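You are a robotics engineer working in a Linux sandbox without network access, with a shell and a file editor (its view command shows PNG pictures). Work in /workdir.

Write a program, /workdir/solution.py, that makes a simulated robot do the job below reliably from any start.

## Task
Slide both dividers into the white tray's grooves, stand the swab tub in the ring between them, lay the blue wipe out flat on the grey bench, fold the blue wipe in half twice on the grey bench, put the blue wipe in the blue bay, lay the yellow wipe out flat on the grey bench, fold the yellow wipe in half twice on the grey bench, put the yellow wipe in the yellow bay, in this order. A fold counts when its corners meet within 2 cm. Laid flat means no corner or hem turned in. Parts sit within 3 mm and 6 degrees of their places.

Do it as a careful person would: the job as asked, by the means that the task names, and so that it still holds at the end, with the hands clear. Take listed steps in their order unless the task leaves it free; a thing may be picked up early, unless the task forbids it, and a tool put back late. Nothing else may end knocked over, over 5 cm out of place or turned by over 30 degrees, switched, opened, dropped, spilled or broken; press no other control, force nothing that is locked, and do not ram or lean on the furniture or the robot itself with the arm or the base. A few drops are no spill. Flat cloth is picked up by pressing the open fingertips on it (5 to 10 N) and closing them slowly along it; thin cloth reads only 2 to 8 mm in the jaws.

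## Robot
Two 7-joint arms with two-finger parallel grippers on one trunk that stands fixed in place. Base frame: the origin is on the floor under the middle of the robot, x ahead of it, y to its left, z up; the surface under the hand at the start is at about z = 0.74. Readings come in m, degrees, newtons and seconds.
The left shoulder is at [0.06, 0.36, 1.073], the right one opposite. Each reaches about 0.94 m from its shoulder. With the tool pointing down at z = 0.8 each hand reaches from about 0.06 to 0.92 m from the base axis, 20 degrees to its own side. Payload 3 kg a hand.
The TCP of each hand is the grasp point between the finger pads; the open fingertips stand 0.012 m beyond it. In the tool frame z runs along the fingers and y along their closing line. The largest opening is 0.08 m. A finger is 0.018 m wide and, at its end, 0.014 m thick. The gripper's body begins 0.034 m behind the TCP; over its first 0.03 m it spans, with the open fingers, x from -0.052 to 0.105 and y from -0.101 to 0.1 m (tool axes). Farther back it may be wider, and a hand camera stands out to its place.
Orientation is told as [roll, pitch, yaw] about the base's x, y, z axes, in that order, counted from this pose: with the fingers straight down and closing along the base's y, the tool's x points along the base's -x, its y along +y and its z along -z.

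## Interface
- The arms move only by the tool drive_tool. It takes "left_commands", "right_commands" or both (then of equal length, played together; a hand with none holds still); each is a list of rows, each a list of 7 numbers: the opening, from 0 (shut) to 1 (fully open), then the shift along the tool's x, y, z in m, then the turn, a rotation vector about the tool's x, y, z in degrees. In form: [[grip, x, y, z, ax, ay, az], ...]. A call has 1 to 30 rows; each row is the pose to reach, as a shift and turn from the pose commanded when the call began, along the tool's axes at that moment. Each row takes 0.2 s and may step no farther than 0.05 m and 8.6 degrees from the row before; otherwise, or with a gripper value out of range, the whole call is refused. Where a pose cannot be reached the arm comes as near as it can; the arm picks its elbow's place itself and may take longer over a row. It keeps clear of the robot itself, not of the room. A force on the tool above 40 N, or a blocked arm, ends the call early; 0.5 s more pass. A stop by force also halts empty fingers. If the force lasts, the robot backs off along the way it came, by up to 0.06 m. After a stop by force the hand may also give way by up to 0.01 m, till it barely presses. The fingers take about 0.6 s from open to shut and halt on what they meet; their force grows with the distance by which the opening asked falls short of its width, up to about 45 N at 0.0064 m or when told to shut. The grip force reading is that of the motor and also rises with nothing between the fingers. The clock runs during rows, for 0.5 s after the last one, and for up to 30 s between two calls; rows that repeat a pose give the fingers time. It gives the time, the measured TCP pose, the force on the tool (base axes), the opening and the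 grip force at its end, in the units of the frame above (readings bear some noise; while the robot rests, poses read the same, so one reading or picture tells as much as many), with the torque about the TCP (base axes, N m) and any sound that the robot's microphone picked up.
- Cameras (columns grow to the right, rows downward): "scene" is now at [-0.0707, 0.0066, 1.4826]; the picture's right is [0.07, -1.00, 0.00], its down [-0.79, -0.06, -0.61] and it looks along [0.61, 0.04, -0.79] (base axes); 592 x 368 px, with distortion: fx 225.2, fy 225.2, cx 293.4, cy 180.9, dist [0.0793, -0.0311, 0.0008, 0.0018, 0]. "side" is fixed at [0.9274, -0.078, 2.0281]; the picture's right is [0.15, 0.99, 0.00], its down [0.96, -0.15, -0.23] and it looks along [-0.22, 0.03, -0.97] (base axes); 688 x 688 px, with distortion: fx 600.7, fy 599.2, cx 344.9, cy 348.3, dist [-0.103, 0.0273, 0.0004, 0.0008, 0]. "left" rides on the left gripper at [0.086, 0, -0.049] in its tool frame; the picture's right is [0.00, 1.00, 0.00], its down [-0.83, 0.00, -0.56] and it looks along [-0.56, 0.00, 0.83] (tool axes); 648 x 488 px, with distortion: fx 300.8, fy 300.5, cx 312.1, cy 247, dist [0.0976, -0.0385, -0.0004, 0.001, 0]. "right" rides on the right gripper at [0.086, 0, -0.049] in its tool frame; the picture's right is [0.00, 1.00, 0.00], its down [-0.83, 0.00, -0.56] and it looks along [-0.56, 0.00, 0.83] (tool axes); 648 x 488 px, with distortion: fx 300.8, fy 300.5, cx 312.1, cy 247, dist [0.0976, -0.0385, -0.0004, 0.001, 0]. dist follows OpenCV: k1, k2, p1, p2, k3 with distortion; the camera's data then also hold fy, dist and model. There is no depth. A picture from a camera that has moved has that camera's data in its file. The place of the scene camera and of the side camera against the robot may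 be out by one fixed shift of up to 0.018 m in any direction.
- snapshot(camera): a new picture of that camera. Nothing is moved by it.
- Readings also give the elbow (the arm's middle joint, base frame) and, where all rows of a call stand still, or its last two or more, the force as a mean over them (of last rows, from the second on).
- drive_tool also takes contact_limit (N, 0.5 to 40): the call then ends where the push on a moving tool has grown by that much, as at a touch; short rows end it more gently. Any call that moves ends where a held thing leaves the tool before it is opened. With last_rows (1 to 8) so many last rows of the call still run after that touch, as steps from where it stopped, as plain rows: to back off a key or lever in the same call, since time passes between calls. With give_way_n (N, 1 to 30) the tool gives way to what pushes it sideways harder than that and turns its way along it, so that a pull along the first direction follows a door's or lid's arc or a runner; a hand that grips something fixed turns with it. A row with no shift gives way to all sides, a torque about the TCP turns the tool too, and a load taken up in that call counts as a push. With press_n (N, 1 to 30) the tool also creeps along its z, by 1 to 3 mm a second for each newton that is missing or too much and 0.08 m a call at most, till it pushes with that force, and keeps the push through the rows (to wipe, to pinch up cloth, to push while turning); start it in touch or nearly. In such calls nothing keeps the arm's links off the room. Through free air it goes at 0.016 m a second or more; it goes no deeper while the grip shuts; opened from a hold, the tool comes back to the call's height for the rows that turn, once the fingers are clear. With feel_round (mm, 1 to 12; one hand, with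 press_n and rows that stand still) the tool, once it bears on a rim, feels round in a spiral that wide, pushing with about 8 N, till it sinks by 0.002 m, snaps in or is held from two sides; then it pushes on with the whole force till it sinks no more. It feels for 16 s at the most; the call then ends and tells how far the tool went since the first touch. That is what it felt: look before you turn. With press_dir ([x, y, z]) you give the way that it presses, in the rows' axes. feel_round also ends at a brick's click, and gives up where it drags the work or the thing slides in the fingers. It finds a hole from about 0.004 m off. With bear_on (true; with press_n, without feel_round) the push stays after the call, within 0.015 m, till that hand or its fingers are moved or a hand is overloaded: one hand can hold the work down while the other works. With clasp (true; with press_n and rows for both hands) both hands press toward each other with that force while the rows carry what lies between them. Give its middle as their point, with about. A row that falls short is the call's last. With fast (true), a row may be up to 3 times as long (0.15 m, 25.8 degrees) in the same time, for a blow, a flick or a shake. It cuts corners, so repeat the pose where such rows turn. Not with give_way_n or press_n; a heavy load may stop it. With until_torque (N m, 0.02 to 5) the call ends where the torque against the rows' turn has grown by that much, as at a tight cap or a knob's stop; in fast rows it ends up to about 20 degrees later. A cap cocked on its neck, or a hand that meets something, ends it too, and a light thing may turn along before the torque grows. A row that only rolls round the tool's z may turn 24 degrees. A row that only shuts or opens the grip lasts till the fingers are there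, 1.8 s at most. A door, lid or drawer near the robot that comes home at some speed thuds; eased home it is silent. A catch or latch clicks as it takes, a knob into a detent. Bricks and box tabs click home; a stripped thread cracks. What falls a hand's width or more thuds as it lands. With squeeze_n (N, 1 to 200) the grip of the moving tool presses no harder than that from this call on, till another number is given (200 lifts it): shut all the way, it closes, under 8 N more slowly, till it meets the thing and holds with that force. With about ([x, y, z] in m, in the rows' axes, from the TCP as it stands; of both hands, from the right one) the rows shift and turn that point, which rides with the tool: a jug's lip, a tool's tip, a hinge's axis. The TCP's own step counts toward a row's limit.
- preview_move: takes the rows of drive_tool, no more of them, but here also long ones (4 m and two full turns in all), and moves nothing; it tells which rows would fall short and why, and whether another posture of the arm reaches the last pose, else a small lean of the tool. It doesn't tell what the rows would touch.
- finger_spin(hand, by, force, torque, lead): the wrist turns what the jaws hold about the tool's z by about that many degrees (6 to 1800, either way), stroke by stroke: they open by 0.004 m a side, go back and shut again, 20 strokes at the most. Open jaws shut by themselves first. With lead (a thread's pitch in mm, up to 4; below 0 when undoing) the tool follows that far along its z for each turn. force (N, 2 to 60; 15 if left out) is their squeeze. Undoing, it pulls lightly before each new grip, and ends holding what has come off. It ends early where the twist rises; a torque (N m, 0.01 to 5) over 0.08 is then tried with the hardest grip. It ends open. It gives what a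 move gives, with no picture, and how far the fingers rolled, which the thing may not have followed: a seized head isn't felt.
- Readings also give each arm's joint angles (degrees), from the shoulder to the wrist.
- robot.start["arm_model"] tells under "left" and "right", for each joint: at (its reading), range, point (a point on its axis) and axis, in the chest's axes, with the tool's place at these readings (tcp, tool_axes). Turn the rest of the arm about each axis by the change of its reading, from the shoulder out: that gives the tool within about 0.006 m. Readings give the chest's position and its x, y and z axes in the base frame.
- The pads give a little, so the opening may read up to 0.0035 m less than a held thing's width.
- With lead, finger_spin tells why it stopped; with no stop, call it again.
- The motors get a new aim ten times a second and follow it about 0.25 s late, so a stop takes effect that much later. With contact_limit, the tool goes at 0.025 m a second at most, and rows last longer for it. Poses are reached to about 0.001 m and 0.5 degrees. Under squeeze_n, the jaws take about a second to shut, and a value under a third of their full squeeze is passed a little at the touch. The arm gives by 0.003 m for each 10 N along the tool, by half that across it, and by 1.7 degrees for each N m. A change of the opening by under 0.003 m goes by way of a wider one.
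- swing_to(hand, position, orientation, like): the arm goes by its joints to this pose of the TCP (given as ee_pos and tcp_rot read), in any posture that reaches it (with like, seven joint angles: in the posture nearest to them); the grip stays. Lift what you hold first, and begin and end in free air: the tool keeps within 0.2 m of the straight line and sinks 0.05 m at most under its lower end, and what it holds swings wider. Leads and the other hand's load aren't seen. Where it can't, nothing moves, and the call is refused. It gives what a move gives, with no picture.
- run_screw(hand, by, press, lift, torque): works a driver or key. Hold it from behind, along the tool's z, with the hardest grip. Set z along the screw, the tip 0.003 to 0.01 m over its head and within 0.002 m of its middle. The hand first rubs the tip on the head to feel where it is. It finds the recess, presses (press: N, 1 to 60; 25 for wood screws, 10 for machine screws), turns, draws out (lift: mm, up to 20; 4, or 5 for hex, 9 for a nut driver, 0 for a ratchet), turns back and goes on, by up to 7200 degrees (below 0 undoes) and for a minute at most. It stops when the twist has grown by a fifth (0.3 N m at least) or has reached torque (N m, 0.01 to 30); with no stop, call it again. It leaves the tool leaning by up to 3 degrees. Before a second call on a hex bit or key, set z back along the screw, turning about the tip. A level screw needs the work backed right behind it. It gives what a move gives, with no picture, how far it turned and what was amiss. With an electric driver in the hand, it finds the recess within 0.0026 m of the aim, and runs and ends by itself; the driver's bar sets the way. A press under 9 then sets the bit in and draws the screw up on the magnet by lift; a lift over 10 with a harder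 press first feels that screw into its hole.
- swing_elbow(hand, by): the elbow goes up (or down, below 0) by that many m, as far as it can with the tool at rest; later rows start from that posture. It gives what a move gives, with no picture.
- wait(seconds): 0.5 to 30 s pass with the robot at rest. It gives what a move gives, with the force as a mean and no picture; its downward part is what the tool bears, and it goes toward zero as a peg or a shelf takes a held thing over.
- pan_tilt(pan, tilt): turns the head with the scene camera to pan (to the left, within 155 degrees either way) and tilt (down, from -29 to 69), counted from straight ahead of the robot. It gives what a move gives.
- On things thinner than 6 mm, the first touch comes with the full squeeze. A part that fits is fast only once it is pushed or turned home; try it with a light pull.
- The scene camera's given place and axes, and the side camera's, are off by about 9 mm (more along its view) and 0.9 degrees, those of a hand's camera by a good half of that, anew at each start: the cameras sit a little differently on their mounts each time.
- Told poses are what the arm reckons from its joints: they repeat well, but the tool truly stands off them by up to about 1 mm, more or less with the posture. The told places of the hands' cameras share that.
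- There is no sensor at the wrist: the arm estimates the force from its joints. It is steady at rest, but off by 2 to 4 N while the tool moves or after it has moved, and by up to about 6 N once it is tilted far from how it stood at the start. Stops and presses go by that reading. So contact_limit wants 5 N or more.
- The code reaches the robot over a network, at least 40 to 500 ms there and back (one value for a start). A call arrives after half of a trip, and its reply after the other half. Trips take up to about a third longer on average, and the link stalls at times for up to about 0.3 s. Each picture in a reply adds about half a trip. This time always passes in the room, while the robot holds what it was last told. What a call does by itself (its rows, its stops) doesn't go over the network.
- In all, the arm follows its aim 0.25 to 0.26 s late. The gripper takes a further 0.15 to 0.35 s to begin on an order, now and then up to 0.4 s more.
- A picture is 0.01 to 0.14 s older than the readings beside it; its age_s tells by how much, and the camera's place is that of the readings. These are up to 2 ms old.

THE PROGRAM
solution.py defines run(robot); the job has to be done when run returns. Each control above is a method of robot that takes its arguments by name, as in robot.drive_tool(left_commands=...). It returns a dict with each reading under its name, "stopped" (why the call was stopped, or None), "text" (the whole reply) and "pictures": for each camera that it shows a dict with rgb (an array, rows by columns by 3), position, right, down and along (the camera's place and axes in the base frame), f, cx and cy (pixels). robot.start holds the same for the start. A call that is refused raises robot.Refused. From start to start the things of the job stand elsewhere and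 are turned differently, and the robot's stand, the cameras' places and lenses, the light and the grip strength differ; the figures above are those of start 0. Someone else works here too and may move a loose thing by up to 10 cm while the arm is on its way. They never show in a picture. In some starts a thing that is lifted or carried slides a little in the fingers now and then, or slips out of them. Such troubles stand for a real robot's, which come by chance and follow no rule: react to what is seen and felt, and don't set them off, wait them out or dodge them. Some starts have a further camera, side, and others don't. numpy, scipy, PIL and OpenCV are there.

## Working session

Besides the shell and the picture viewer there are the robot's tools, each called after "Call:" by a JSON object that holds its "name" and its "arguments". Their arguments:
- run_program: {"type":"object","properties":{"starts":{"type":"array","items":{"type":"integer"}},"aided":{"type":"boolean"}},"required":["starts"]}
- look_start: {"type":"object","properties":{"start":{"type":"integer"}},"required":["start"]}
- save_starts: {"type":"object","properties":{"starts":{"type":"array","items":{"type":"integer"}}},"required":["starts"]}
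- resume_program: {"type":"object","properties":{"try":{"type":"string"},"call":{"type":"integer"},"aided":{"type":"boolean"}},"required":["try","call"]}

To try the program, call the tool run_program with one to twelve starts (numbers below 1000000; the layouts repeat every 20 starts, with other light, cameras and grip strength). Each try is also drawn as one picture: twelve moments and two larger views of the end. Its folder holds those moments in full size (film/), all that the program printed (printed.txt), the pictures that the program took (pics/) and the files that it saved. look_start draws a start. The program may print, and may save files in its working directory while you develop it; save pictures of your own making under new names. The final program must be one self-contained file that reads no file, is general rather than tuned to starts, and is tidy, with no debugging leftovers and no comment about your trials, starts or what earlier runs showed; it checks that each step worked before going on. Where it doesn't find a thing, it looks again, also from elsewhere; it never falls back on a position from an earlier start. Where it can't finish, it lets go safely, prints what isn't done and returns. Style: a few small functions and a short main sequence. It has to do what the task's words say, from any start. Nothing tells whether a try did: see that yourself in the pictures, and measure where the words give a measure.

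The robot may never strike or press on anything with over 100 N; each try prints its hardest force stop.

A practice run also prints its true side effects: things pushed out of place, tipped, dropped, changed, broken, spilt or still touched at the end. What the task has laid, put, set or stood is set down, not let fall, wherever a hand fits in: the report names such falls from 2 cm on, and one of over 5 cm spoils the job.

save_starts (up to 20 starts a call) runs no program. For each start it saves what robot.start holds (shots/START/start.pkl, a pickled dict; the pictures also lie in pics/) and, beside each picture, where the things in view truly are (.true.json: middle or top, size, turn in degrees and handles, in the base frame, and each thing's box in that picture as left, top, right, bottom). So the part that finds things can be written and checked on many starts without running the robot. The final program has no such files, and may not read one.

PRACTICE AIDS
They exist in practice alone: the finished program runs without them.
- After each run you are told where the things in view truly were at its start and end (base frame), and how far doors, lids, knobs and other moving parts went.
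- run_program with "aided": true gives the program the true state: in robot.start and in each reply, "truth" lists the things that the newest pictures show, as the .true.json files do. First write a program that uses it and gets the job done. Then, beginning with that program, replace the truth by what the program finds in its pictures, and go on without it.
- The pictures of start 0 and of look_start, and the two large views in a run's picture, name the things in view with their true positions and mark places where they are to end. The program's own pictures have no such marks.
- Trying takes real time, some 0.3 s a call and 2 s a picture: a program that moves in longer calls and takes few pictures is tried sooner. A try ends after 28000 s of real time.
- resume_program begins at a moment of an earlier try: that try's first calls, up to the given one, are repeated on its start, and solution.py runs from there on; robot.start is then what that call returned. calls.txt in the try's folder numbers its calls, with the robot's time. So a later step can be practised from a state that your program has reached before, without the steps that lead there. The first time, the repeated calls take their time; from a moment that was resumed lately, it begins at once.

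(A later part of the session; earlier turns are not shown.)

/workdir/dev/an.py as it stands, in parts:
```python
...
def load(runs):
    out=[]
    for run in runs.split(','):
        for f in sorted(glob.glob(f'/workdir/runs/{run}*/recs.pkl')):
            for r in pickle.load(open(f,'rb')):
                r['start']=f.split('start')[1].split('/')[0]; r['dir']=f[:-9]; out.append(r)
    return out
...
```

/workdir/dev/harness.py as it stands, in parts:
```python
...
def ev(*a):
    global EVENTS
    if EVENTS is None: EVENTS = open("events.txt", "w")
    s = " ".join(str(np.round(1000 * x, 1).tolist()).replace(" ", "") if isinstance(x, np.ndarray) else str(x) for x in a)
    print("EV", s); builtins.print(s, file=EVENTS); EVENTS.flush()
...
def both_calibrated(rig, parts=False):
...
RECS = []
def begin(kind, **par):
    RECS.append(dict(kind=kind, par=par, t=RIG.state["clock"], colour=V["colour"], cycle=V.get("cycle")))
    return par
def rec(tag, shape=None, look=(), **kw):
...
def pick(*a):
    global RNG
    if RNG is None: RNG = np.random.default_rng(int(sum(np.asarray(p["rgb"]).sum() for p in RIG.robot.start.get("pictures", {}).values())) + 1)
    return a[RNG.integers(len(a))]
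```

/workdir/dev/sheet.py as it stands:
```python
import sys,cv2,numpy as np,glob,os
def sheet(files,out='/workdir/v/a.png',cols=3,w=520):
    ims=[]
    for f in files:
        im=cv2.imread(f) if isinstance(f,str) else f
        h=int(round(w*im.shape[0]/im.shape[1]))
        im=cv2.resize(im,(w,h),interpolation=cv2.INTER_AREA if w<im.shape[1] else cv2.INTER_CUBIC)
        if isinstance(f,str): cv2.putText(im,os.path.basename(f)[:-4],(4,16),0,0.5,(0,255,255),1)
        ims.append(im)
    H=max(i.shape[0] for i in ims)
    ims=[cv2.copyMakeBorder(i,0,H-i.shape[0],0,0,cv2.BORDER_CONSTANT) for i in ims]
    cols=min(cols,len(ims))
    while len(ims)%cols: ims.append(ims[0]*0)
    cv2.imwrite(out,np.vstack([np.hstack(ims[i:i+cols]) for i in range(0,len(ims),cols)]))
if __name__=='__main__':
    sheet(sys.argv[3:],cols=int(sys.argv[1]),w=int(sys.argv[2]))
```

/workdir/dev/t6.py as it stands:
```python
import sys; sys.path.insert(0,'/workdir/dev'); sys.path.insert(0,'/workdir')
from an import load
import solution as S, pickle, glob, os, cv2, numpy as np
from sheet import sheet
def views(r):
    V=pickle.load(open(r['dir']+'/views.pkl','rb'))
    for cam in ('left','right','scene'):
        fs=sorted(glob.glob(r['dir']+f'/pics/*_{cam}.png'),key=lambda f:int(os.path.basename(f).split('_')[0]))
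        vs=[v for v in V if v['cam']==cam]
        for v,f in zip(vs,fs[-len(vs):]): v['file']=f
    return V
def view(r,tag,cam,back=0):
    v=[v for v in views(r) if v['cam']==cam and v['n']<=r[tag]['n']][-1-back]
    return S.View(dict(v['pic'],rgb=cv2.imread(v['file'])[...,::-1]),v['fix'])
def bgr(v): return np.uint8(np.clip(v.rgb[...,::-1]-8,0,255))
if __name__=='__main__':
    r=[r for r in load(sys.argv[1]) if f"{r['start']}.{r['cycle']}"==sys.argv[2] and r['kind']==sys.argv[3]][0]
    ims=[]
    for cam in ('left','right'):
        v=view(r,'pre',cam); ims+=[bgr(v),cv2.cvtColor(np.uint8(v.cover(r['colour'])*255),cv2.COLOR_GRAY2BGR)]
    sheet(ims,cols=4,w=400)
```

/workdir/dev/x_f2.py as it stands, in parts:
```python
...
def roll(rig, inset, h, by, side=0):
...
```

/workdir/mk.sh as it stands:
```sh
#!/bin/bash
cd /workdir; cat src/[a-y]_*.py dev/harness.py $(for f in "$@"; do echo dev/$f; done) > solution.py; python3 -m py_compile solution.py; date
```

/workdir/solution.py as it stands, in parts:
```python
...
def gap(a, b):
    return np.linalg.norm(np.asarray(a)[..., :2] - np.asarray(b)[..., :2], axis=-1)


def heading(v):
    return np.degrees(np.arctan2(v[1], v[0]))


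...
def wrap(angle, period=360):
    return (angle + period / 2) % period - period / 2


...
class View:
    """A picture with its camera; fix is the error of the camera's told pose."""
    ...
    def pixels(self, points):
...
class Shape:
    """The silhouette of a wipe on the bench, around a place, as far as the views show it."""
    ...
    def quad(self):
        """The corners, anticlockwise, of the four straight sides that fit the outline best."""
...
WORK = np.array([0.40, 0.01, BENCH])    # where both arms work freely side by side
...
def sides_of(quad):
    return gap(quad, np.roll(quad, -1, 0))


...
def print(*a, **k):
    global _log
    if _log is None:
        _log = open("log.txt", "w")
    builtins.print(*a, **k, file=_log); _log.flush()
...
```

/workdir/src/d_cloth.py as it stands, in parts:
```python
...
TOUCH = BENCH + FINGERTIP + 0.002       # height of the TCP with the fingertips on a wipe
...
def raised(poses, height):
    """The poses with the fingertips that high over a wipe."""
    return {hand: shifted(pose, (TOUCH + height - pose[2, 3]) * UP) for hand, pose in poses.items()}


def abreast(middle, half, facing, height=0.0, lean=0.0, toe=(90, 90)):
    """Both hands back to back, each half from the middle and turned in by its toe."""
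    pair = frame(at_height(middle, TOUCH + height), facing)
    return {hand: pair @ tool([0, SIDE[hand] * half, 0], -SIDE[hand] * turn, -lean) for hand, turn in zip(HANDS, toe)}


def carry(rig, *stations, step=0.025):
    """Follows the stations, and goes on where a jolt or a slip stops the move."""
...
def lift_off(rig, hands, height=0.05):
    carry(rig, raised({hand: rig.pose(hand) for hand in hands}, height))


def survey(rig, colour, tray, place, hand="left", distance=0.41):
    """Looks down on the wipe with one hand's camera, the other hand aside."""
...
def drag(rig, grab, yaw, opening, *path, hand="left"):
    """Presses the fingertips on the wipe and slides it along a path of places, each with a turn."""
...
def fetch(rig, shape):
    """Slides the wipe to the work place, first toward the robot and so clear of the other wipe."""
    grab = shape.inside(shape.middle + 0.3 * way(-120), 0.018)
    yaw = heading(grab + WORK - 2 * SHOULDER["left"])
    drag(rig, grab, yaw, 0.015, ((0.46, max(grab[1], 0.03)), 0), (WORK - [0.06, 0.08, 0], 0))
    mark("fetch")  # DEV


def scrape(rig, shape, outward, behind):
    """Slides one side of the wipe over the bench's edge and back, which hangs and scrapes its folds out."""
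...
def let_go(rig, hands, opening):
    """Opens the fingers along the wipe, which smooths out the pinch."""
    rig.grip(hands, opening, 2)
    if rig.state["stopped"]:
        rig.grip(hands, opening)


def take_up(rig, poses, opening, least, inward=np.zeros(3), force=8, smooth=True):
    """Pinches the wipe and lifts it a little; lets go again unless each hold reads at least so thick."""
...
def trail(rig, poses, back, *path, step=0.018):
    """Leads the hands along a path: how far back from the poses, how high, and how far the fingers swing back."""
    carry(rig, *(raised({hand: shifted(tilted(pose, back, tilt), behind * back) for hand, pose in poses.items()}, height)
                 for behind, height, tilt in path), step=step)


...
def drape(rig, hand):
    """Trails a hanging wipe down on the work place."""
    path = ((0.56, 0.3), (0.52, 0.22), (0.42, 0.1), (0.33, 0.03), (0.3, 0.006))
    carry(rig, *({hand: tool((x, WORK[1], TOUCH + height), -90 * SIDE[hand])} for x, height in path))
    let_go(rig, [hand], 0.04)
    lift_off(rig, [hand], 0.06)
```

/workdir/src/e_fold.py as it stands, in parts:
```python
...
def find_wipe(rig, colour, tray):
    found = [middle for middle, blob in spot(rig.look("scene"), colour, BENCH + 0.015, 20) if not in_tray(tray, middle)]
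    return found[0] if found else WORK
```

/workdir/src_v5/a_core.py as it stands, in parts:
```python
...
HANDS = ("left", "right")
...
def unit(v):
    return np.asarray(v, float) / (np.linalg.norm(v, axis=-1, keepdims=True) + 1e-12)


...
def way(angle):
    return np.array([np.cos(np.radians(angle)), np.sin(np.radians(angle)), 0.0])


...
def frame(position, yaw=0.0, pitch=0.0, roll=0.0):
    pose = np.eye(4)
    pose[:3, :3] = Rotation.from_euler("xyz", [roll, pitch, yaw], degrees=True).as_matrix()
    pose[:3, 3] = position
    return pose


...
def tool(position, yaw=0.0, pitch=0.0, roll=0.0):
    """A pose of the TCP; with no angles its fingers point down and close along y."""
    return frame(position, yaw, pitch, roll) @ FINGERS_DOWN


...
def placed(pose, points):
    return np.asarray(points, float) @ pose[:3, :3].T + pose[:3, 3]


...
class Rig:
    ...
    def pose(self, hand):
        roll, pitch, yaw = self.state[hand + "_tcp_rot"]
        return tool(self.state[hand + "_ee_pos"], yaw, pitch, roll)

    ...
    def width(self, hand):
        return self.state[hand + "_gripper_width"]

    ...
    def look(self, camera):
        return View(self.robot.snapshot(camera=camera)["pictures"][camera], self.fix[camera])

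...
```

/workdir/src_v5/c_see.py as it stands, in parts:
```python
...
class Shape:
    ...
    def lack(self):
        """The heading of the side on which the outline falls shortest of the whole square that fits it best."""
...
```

View /workdir/v/a.png

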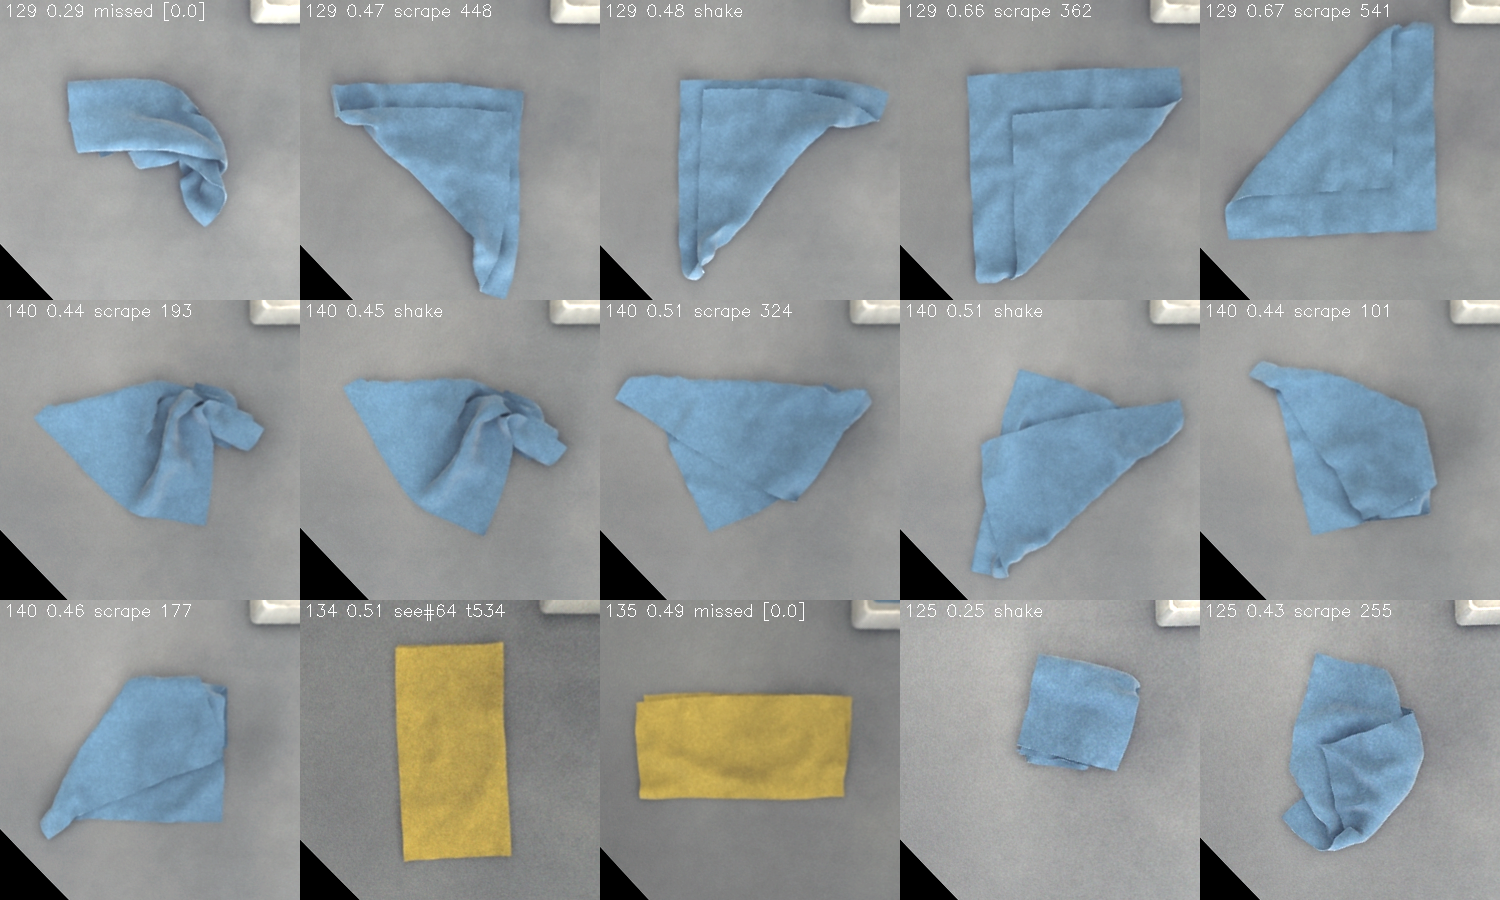

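```bash
cd /workdir && ls runs/047_start129/film | head -20; python3 dev/sheet.py 2 760 start0/pics/000_side.png $(ls runs/047_start129/film/*.png | sed -n '7p')
```

```text
00_0s.png
01_19s.png
02_44s.png
03_71s.png
04_96s.png
05_115s.png
06_151s.png
07_191s.png
08_238s.png
09_317s.png
10_396s.png
11_479s.png
```

View /workdir/v/a.png

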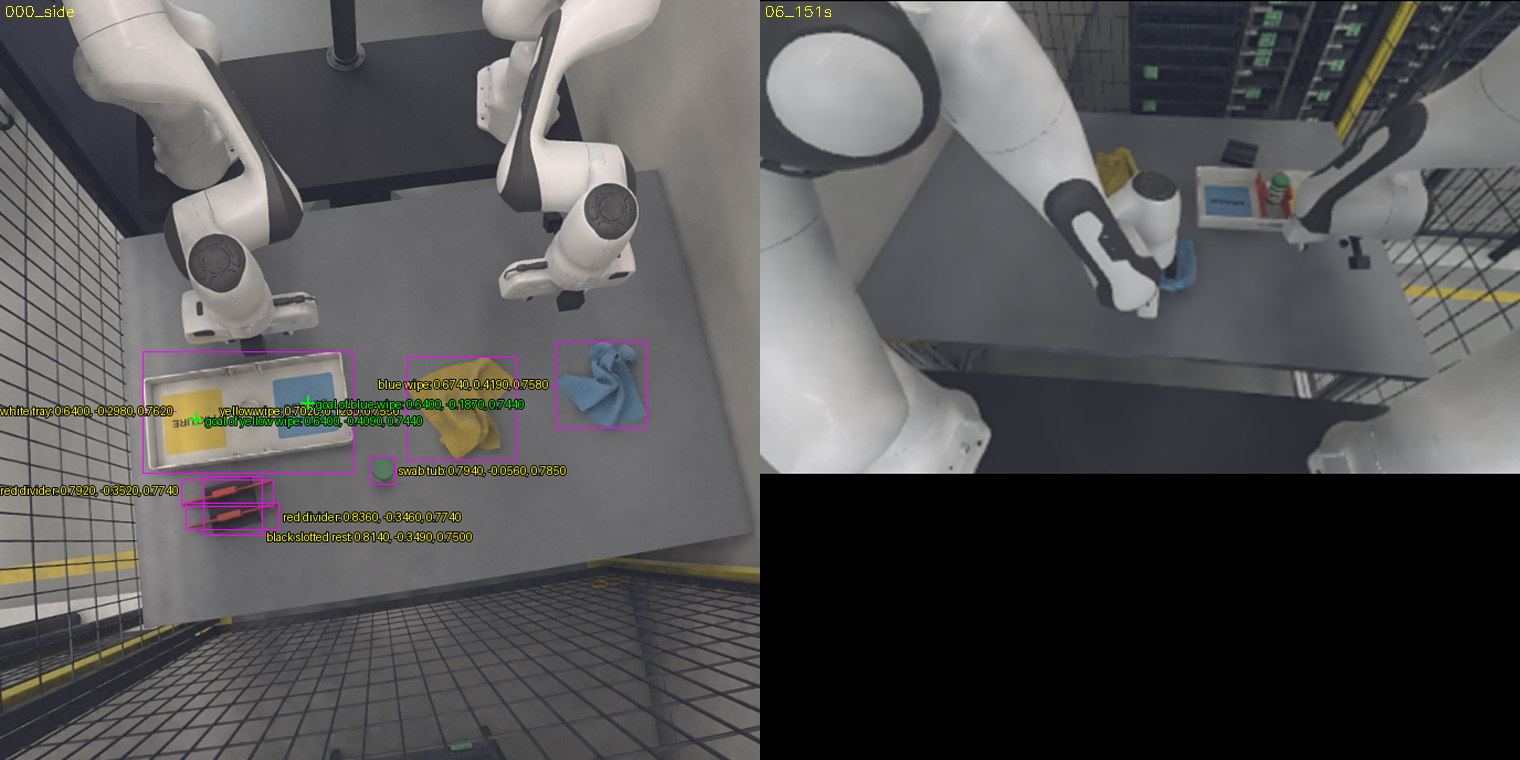

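```bash
cd /workdir/dev && cat > hem.py <<'EOF'
from t6 import *
import re
from solution import *
out=[]
for d in sorted(glob.glob('/workdir/runs/047_*')):
    V=views(dict(dir=d)); L=[l for l in open(d+'/events.txt') if 'see#' in l]
    last=0
    for l in L:
        k=int(re.search(r'#(\d+)',l)[1]); share=float(l.split()[3])
        st=abs(share-last)<0.025 and 0.28<share<0.8; last=share
        if not st: continue
        v=V[k]; vw=S.View(dict(v['pic'],rgb=cv2.imread(v['file'])[...,::-1]),v['fix'])
        ts=[t for t in v['truth'] if t['name'].endswith('wipe') and 'own_corners' in t and gap(t['centre'],WORK)<0.13]
        if not ts: continue
        sh=Shape([vw],ts[0]['name'].split()[0],WORK,lambda p:p[...,0]>0.56)
        if 0.47<share<0.53 and np.ptp(np.sort(sides_of(sh.quad()))-[.122,.122,.245,.245])<0.03: continue
        g=np.indices((300,300))*0.00115
        P=np.dstack([0.575-g[0],0.185-g[1],np.full((300,300),0.745)])
        im=cv2.remap(bgr(vw),np.float32(vw.pixels(P)),None,cv2.INTER_CUBIC)
        out.append((d[-3:],k,sh.rim,np.array(ts[0]['own_corners']),np.uint8(np.clip(im*(190/np.percentile(im,97)),0,255)),share))
pickle.dump(out,open('stalls.pkl','wb')); import builtins; builtins.print(len(out))
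EOF
python3 hem.py
cat > hem2.py <<'EOF'
from t6 import *
from solution import *
import builtins
def hems(rim):
    P=rim[np.sort([gap(rim,p).argmin() for p in cv2.approxPolyDP(np.float32(rim[:,:2]),0.004,True)[:,0]])]
    sides=np.roll(P,-1,0)-P; L=np.linalg.norm(sides,axis=1); a=heading(sides.T)
    turn=wrap(a-np.roll(a,1))
    sq=np.exp(-((turn-90)/14)**2)*np.minimum(np.minimum(L,np.roll(L,1))/0.05,1)
    score=np.where(L<0.26,L,0.05)*(0.15+np.maximum(sq,np.roll(sq,-1)))
    return [((P[k],P[k]+sides[k]) if sq[k]>sq[(k+1)%len(P)] else (P[k]+sides[k],P[k])) for k in np.argsort(-score)]
out=pickle.load(open('stalls.pkl','rb')); ims=[]; ok=[]
for d,k,rim,C,im,share in out:
    h=hems(rim); px=lambda p:(int((0.185-p[1])/0.00115),int((0.575-p[0])/0.00115))
    ok.append((gap(C,h[0][0]).min()<0.012,gap(*h[0])>0.115))
    for (a,b),c in zip(h[:2],[(0,0,255),(0,255,0)]): cv2.line(im,px(a),px(b),c,2); cv2.circle(im,px(a),6,c,1)
    for c in C: cv2.circle(im,px(c),3,(255,255,255),-1)
    cv2.putText(im,f"{d} {share}",(4,16),0,0.55,(255,255,255),1); ims.append(im)
builtins.print(np.mean(ok,0),np.mean(np.all(ok,1)))
sheet(ims[::3][:40],cols=10,w=196)
EOF
python3 hem2.py
```

```text
93
[0.7312 0.4839] 0.43010752688172044
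```

View /workdir/v/a.png

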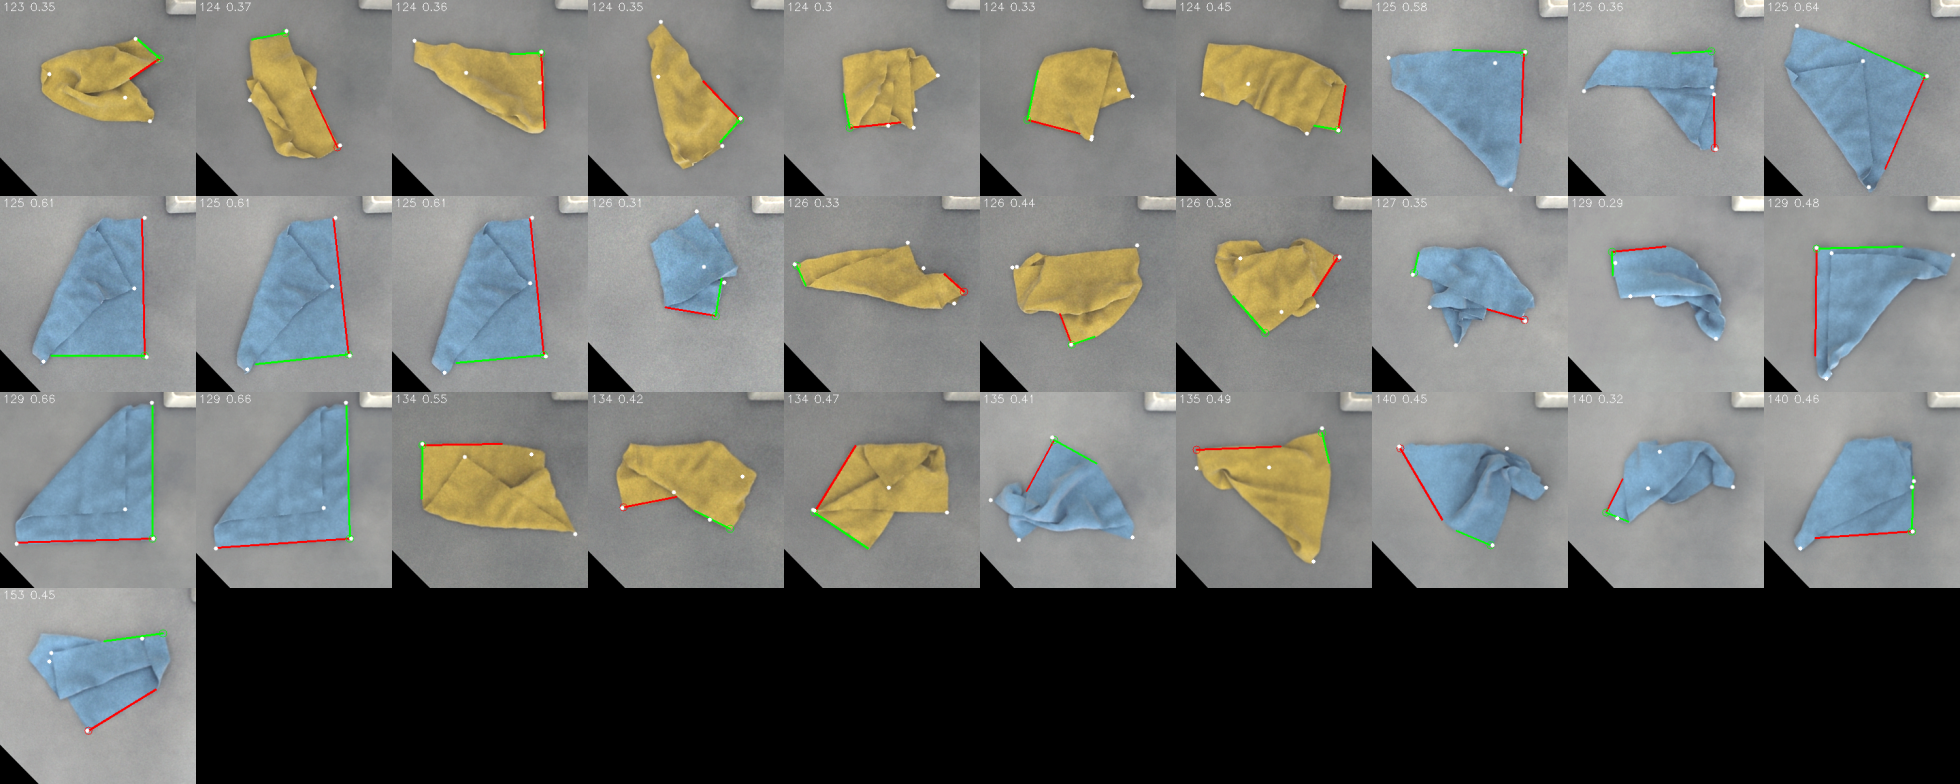

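```bash
cd /workdir && cp -r src src_v6 && cat > dev/x_h1.py <<'EOF'

def hems(shape):
    rim = shape.rim
    P = rim[np.sort([gap(rim, p).argmin() for p in cv2.approxPolyDP(np.float32(rim[:, :2]), 0.005, True)[:, 0]])]
    sides = np.roll(P, -1, 0) - P; L = np.linalg.norm(sides, axis=1); a = heading(sides.T)
    turn = wrap(a - np.roll(a, 1))
    sq = np.exp(-((turn - 92) / 15) ** 2) * np.minimum(np.minimum(L, np.roll(L, 1)) / 0.05, 1)
    score = np.where(L < 0.26, L, 0.05) * (0.15 + np.maximum(sq, np.roll(sq, -1)))
    return [((P[k], P[k] + sides[k], way(a[k] + 90)) if sq[k] > sq[(k + 1) % len(P)] else (P[k] + sides[k], P[k], way(a[k] + 90))) for k in np.argsort(-score)]

def hang_one(rig, hem, s, depth, op):
    a, b, inward = hem
    grab = a + s * unit(b - a) + depth * inward
    yaw = wrap(heading(b - a) + 55, 180) - 55
    if take_up(rig, {"left": tool(grab, yaw)}, op, 0.001):
        rec("held", widths=np.array([rig.width("left")]))
        path = ((-0.08, 0.33), (-0.1, 0.31), (-0.05, 0.22), (0.05, 0.12), (0.13, 0.04), (0.17, 0.006))
        carry(rig, raised({"left": rig.pose("left")}, 0.12), *({"left": tool((0.41, y, TOUCH + height), 0)} for y, height in path[:1]))
        rig.look("scene")
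        carry(rig, *({"left": tool((0.41, y, TOUCH + height), 0)} for y, height in path[1:]))
        let_go(rig, ["left"], 0.04)
        lift_off(rig, ["left"], 0.06)

def hang_two(rig, shape, hem, depth, op):
    a, b, inward = hem
    facing = wrap(heading(inward), 180)
    middle, half = (a + b) / 2 + depth * inward, gap(a, b) / 2 - 0.018
    if abs(facing) > 15 or gap(middle, WORK) > 0.07:
        grab = middle + 0.01 * inward
        turn = 4 - facing
        goal = WORK - 0.04 * way(heading(inward) + turn)
        yaw = wrap(heading(inward) + 55 + turn / 2, 180) - 55 - turn / 2
        drag(rig, grab, yaw, 0.07, *((placed(frame(WORK, part), grab - shape.middle), part) for part in np.linspace(0, turn, 4)[1:3]), (goal, turn))
        middle, facing = goal - 0.01 * way(heading(inward) + turn), 4
    lean = 9 * (half < 0.08)
    if take_up(rig, abreast(middle, half, facing, lean=lean), op, 0.001):
        rec("held", widths=np.array([rig.width(h) for h in HANDS]))
        poses = abreast(WORK - [0.09, 0, 0], half, 0, lean=lean)
        trail(rig, poses, way(0), (0.12, 0.12, 0), (0.22, 0.25, 0), step=0.025)
        rig.look("scene")
        trail(rig, poses, way(0), (0.22, 0.21, 0), (0.14, 0.13, 0), (0.06, 0.055, 0), (0, 0.006, 0), step=0.022)
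        let_go(rig, poses, 0.04)
        lift_off(rig, poses, 0.06)
    carry(rig, abreast(WORK, half + 0.05, 0, 0.07, lean))

def experiment(rig):
    tray = both_calibrated(rig)
    colour = V["colour"] = "blue"; V["pics"] = 0; V["cycle"] = 0
    place, last, before = find_wipe(rig, colour, tray), None, 0
    t0 = time.time(); ev("CYCLE"); tried = 0
    while time.time() - t0 < 1300:
        shape, place = survey(rig, colour, tray, place), WORK
        if RECS and "post" not in RECS[-1]: rec("post", shape)
        if gap(shape.middle, WORK) > 0.15:
            fetch(rig, shape); last = "mess"
        elif shape.share > 0.85:
            V["cycle"] += 1; ev("CYCLE"); tried = 0
            if take_up(rig, {"left": tool(shape.middle + pick(0, 0.04, 0.06) * way(pick(0, 70, 140, 210, 280)), wrap(heading(hems(shape)[0][2]) + 55, 90) - 55)}, 0.05, 0.001):
                drape(rig, "left")
            last = "mess"
        elif last == "mess" or (last == "scrape" and shape.share < before + 0.06) or (last == "hang" and shape.share < 0.55):
            tried = tried + 1 if last == "hang" and abs(shape.share - before) < 0.02 else 0
            hem = hems(shape)[tried % 3]; L = gap(hem[0], hem[1])
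            how = pick("two", "two", "two", "corner", "mid") if L > 0.128 else pick("corner", "mid") if L > 0.08 else "corner"
            p = begin("hang", how=how, L=round(L, 3), depth=pick(0.02, 0.028), op=pick(0.03, 0.042))
            rec("pre", shape, hem=hem)
            if how == "two": hang_two(rig, shape, hem, p["depth"], p["op"])
            else: hang_one(rig, hem, 0.022 if how == "corner" else min(L - 0.02, 0.11), p["depth"], p["op"])
            ev(how); last = "hang"
        else:
            scrape(rig, shape, shape.lack(), 0.06); last = "scrape"
        before = shape.share
EOF
./mk.sh x_h1.py
```

```text
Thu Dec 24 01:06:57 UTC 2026
```

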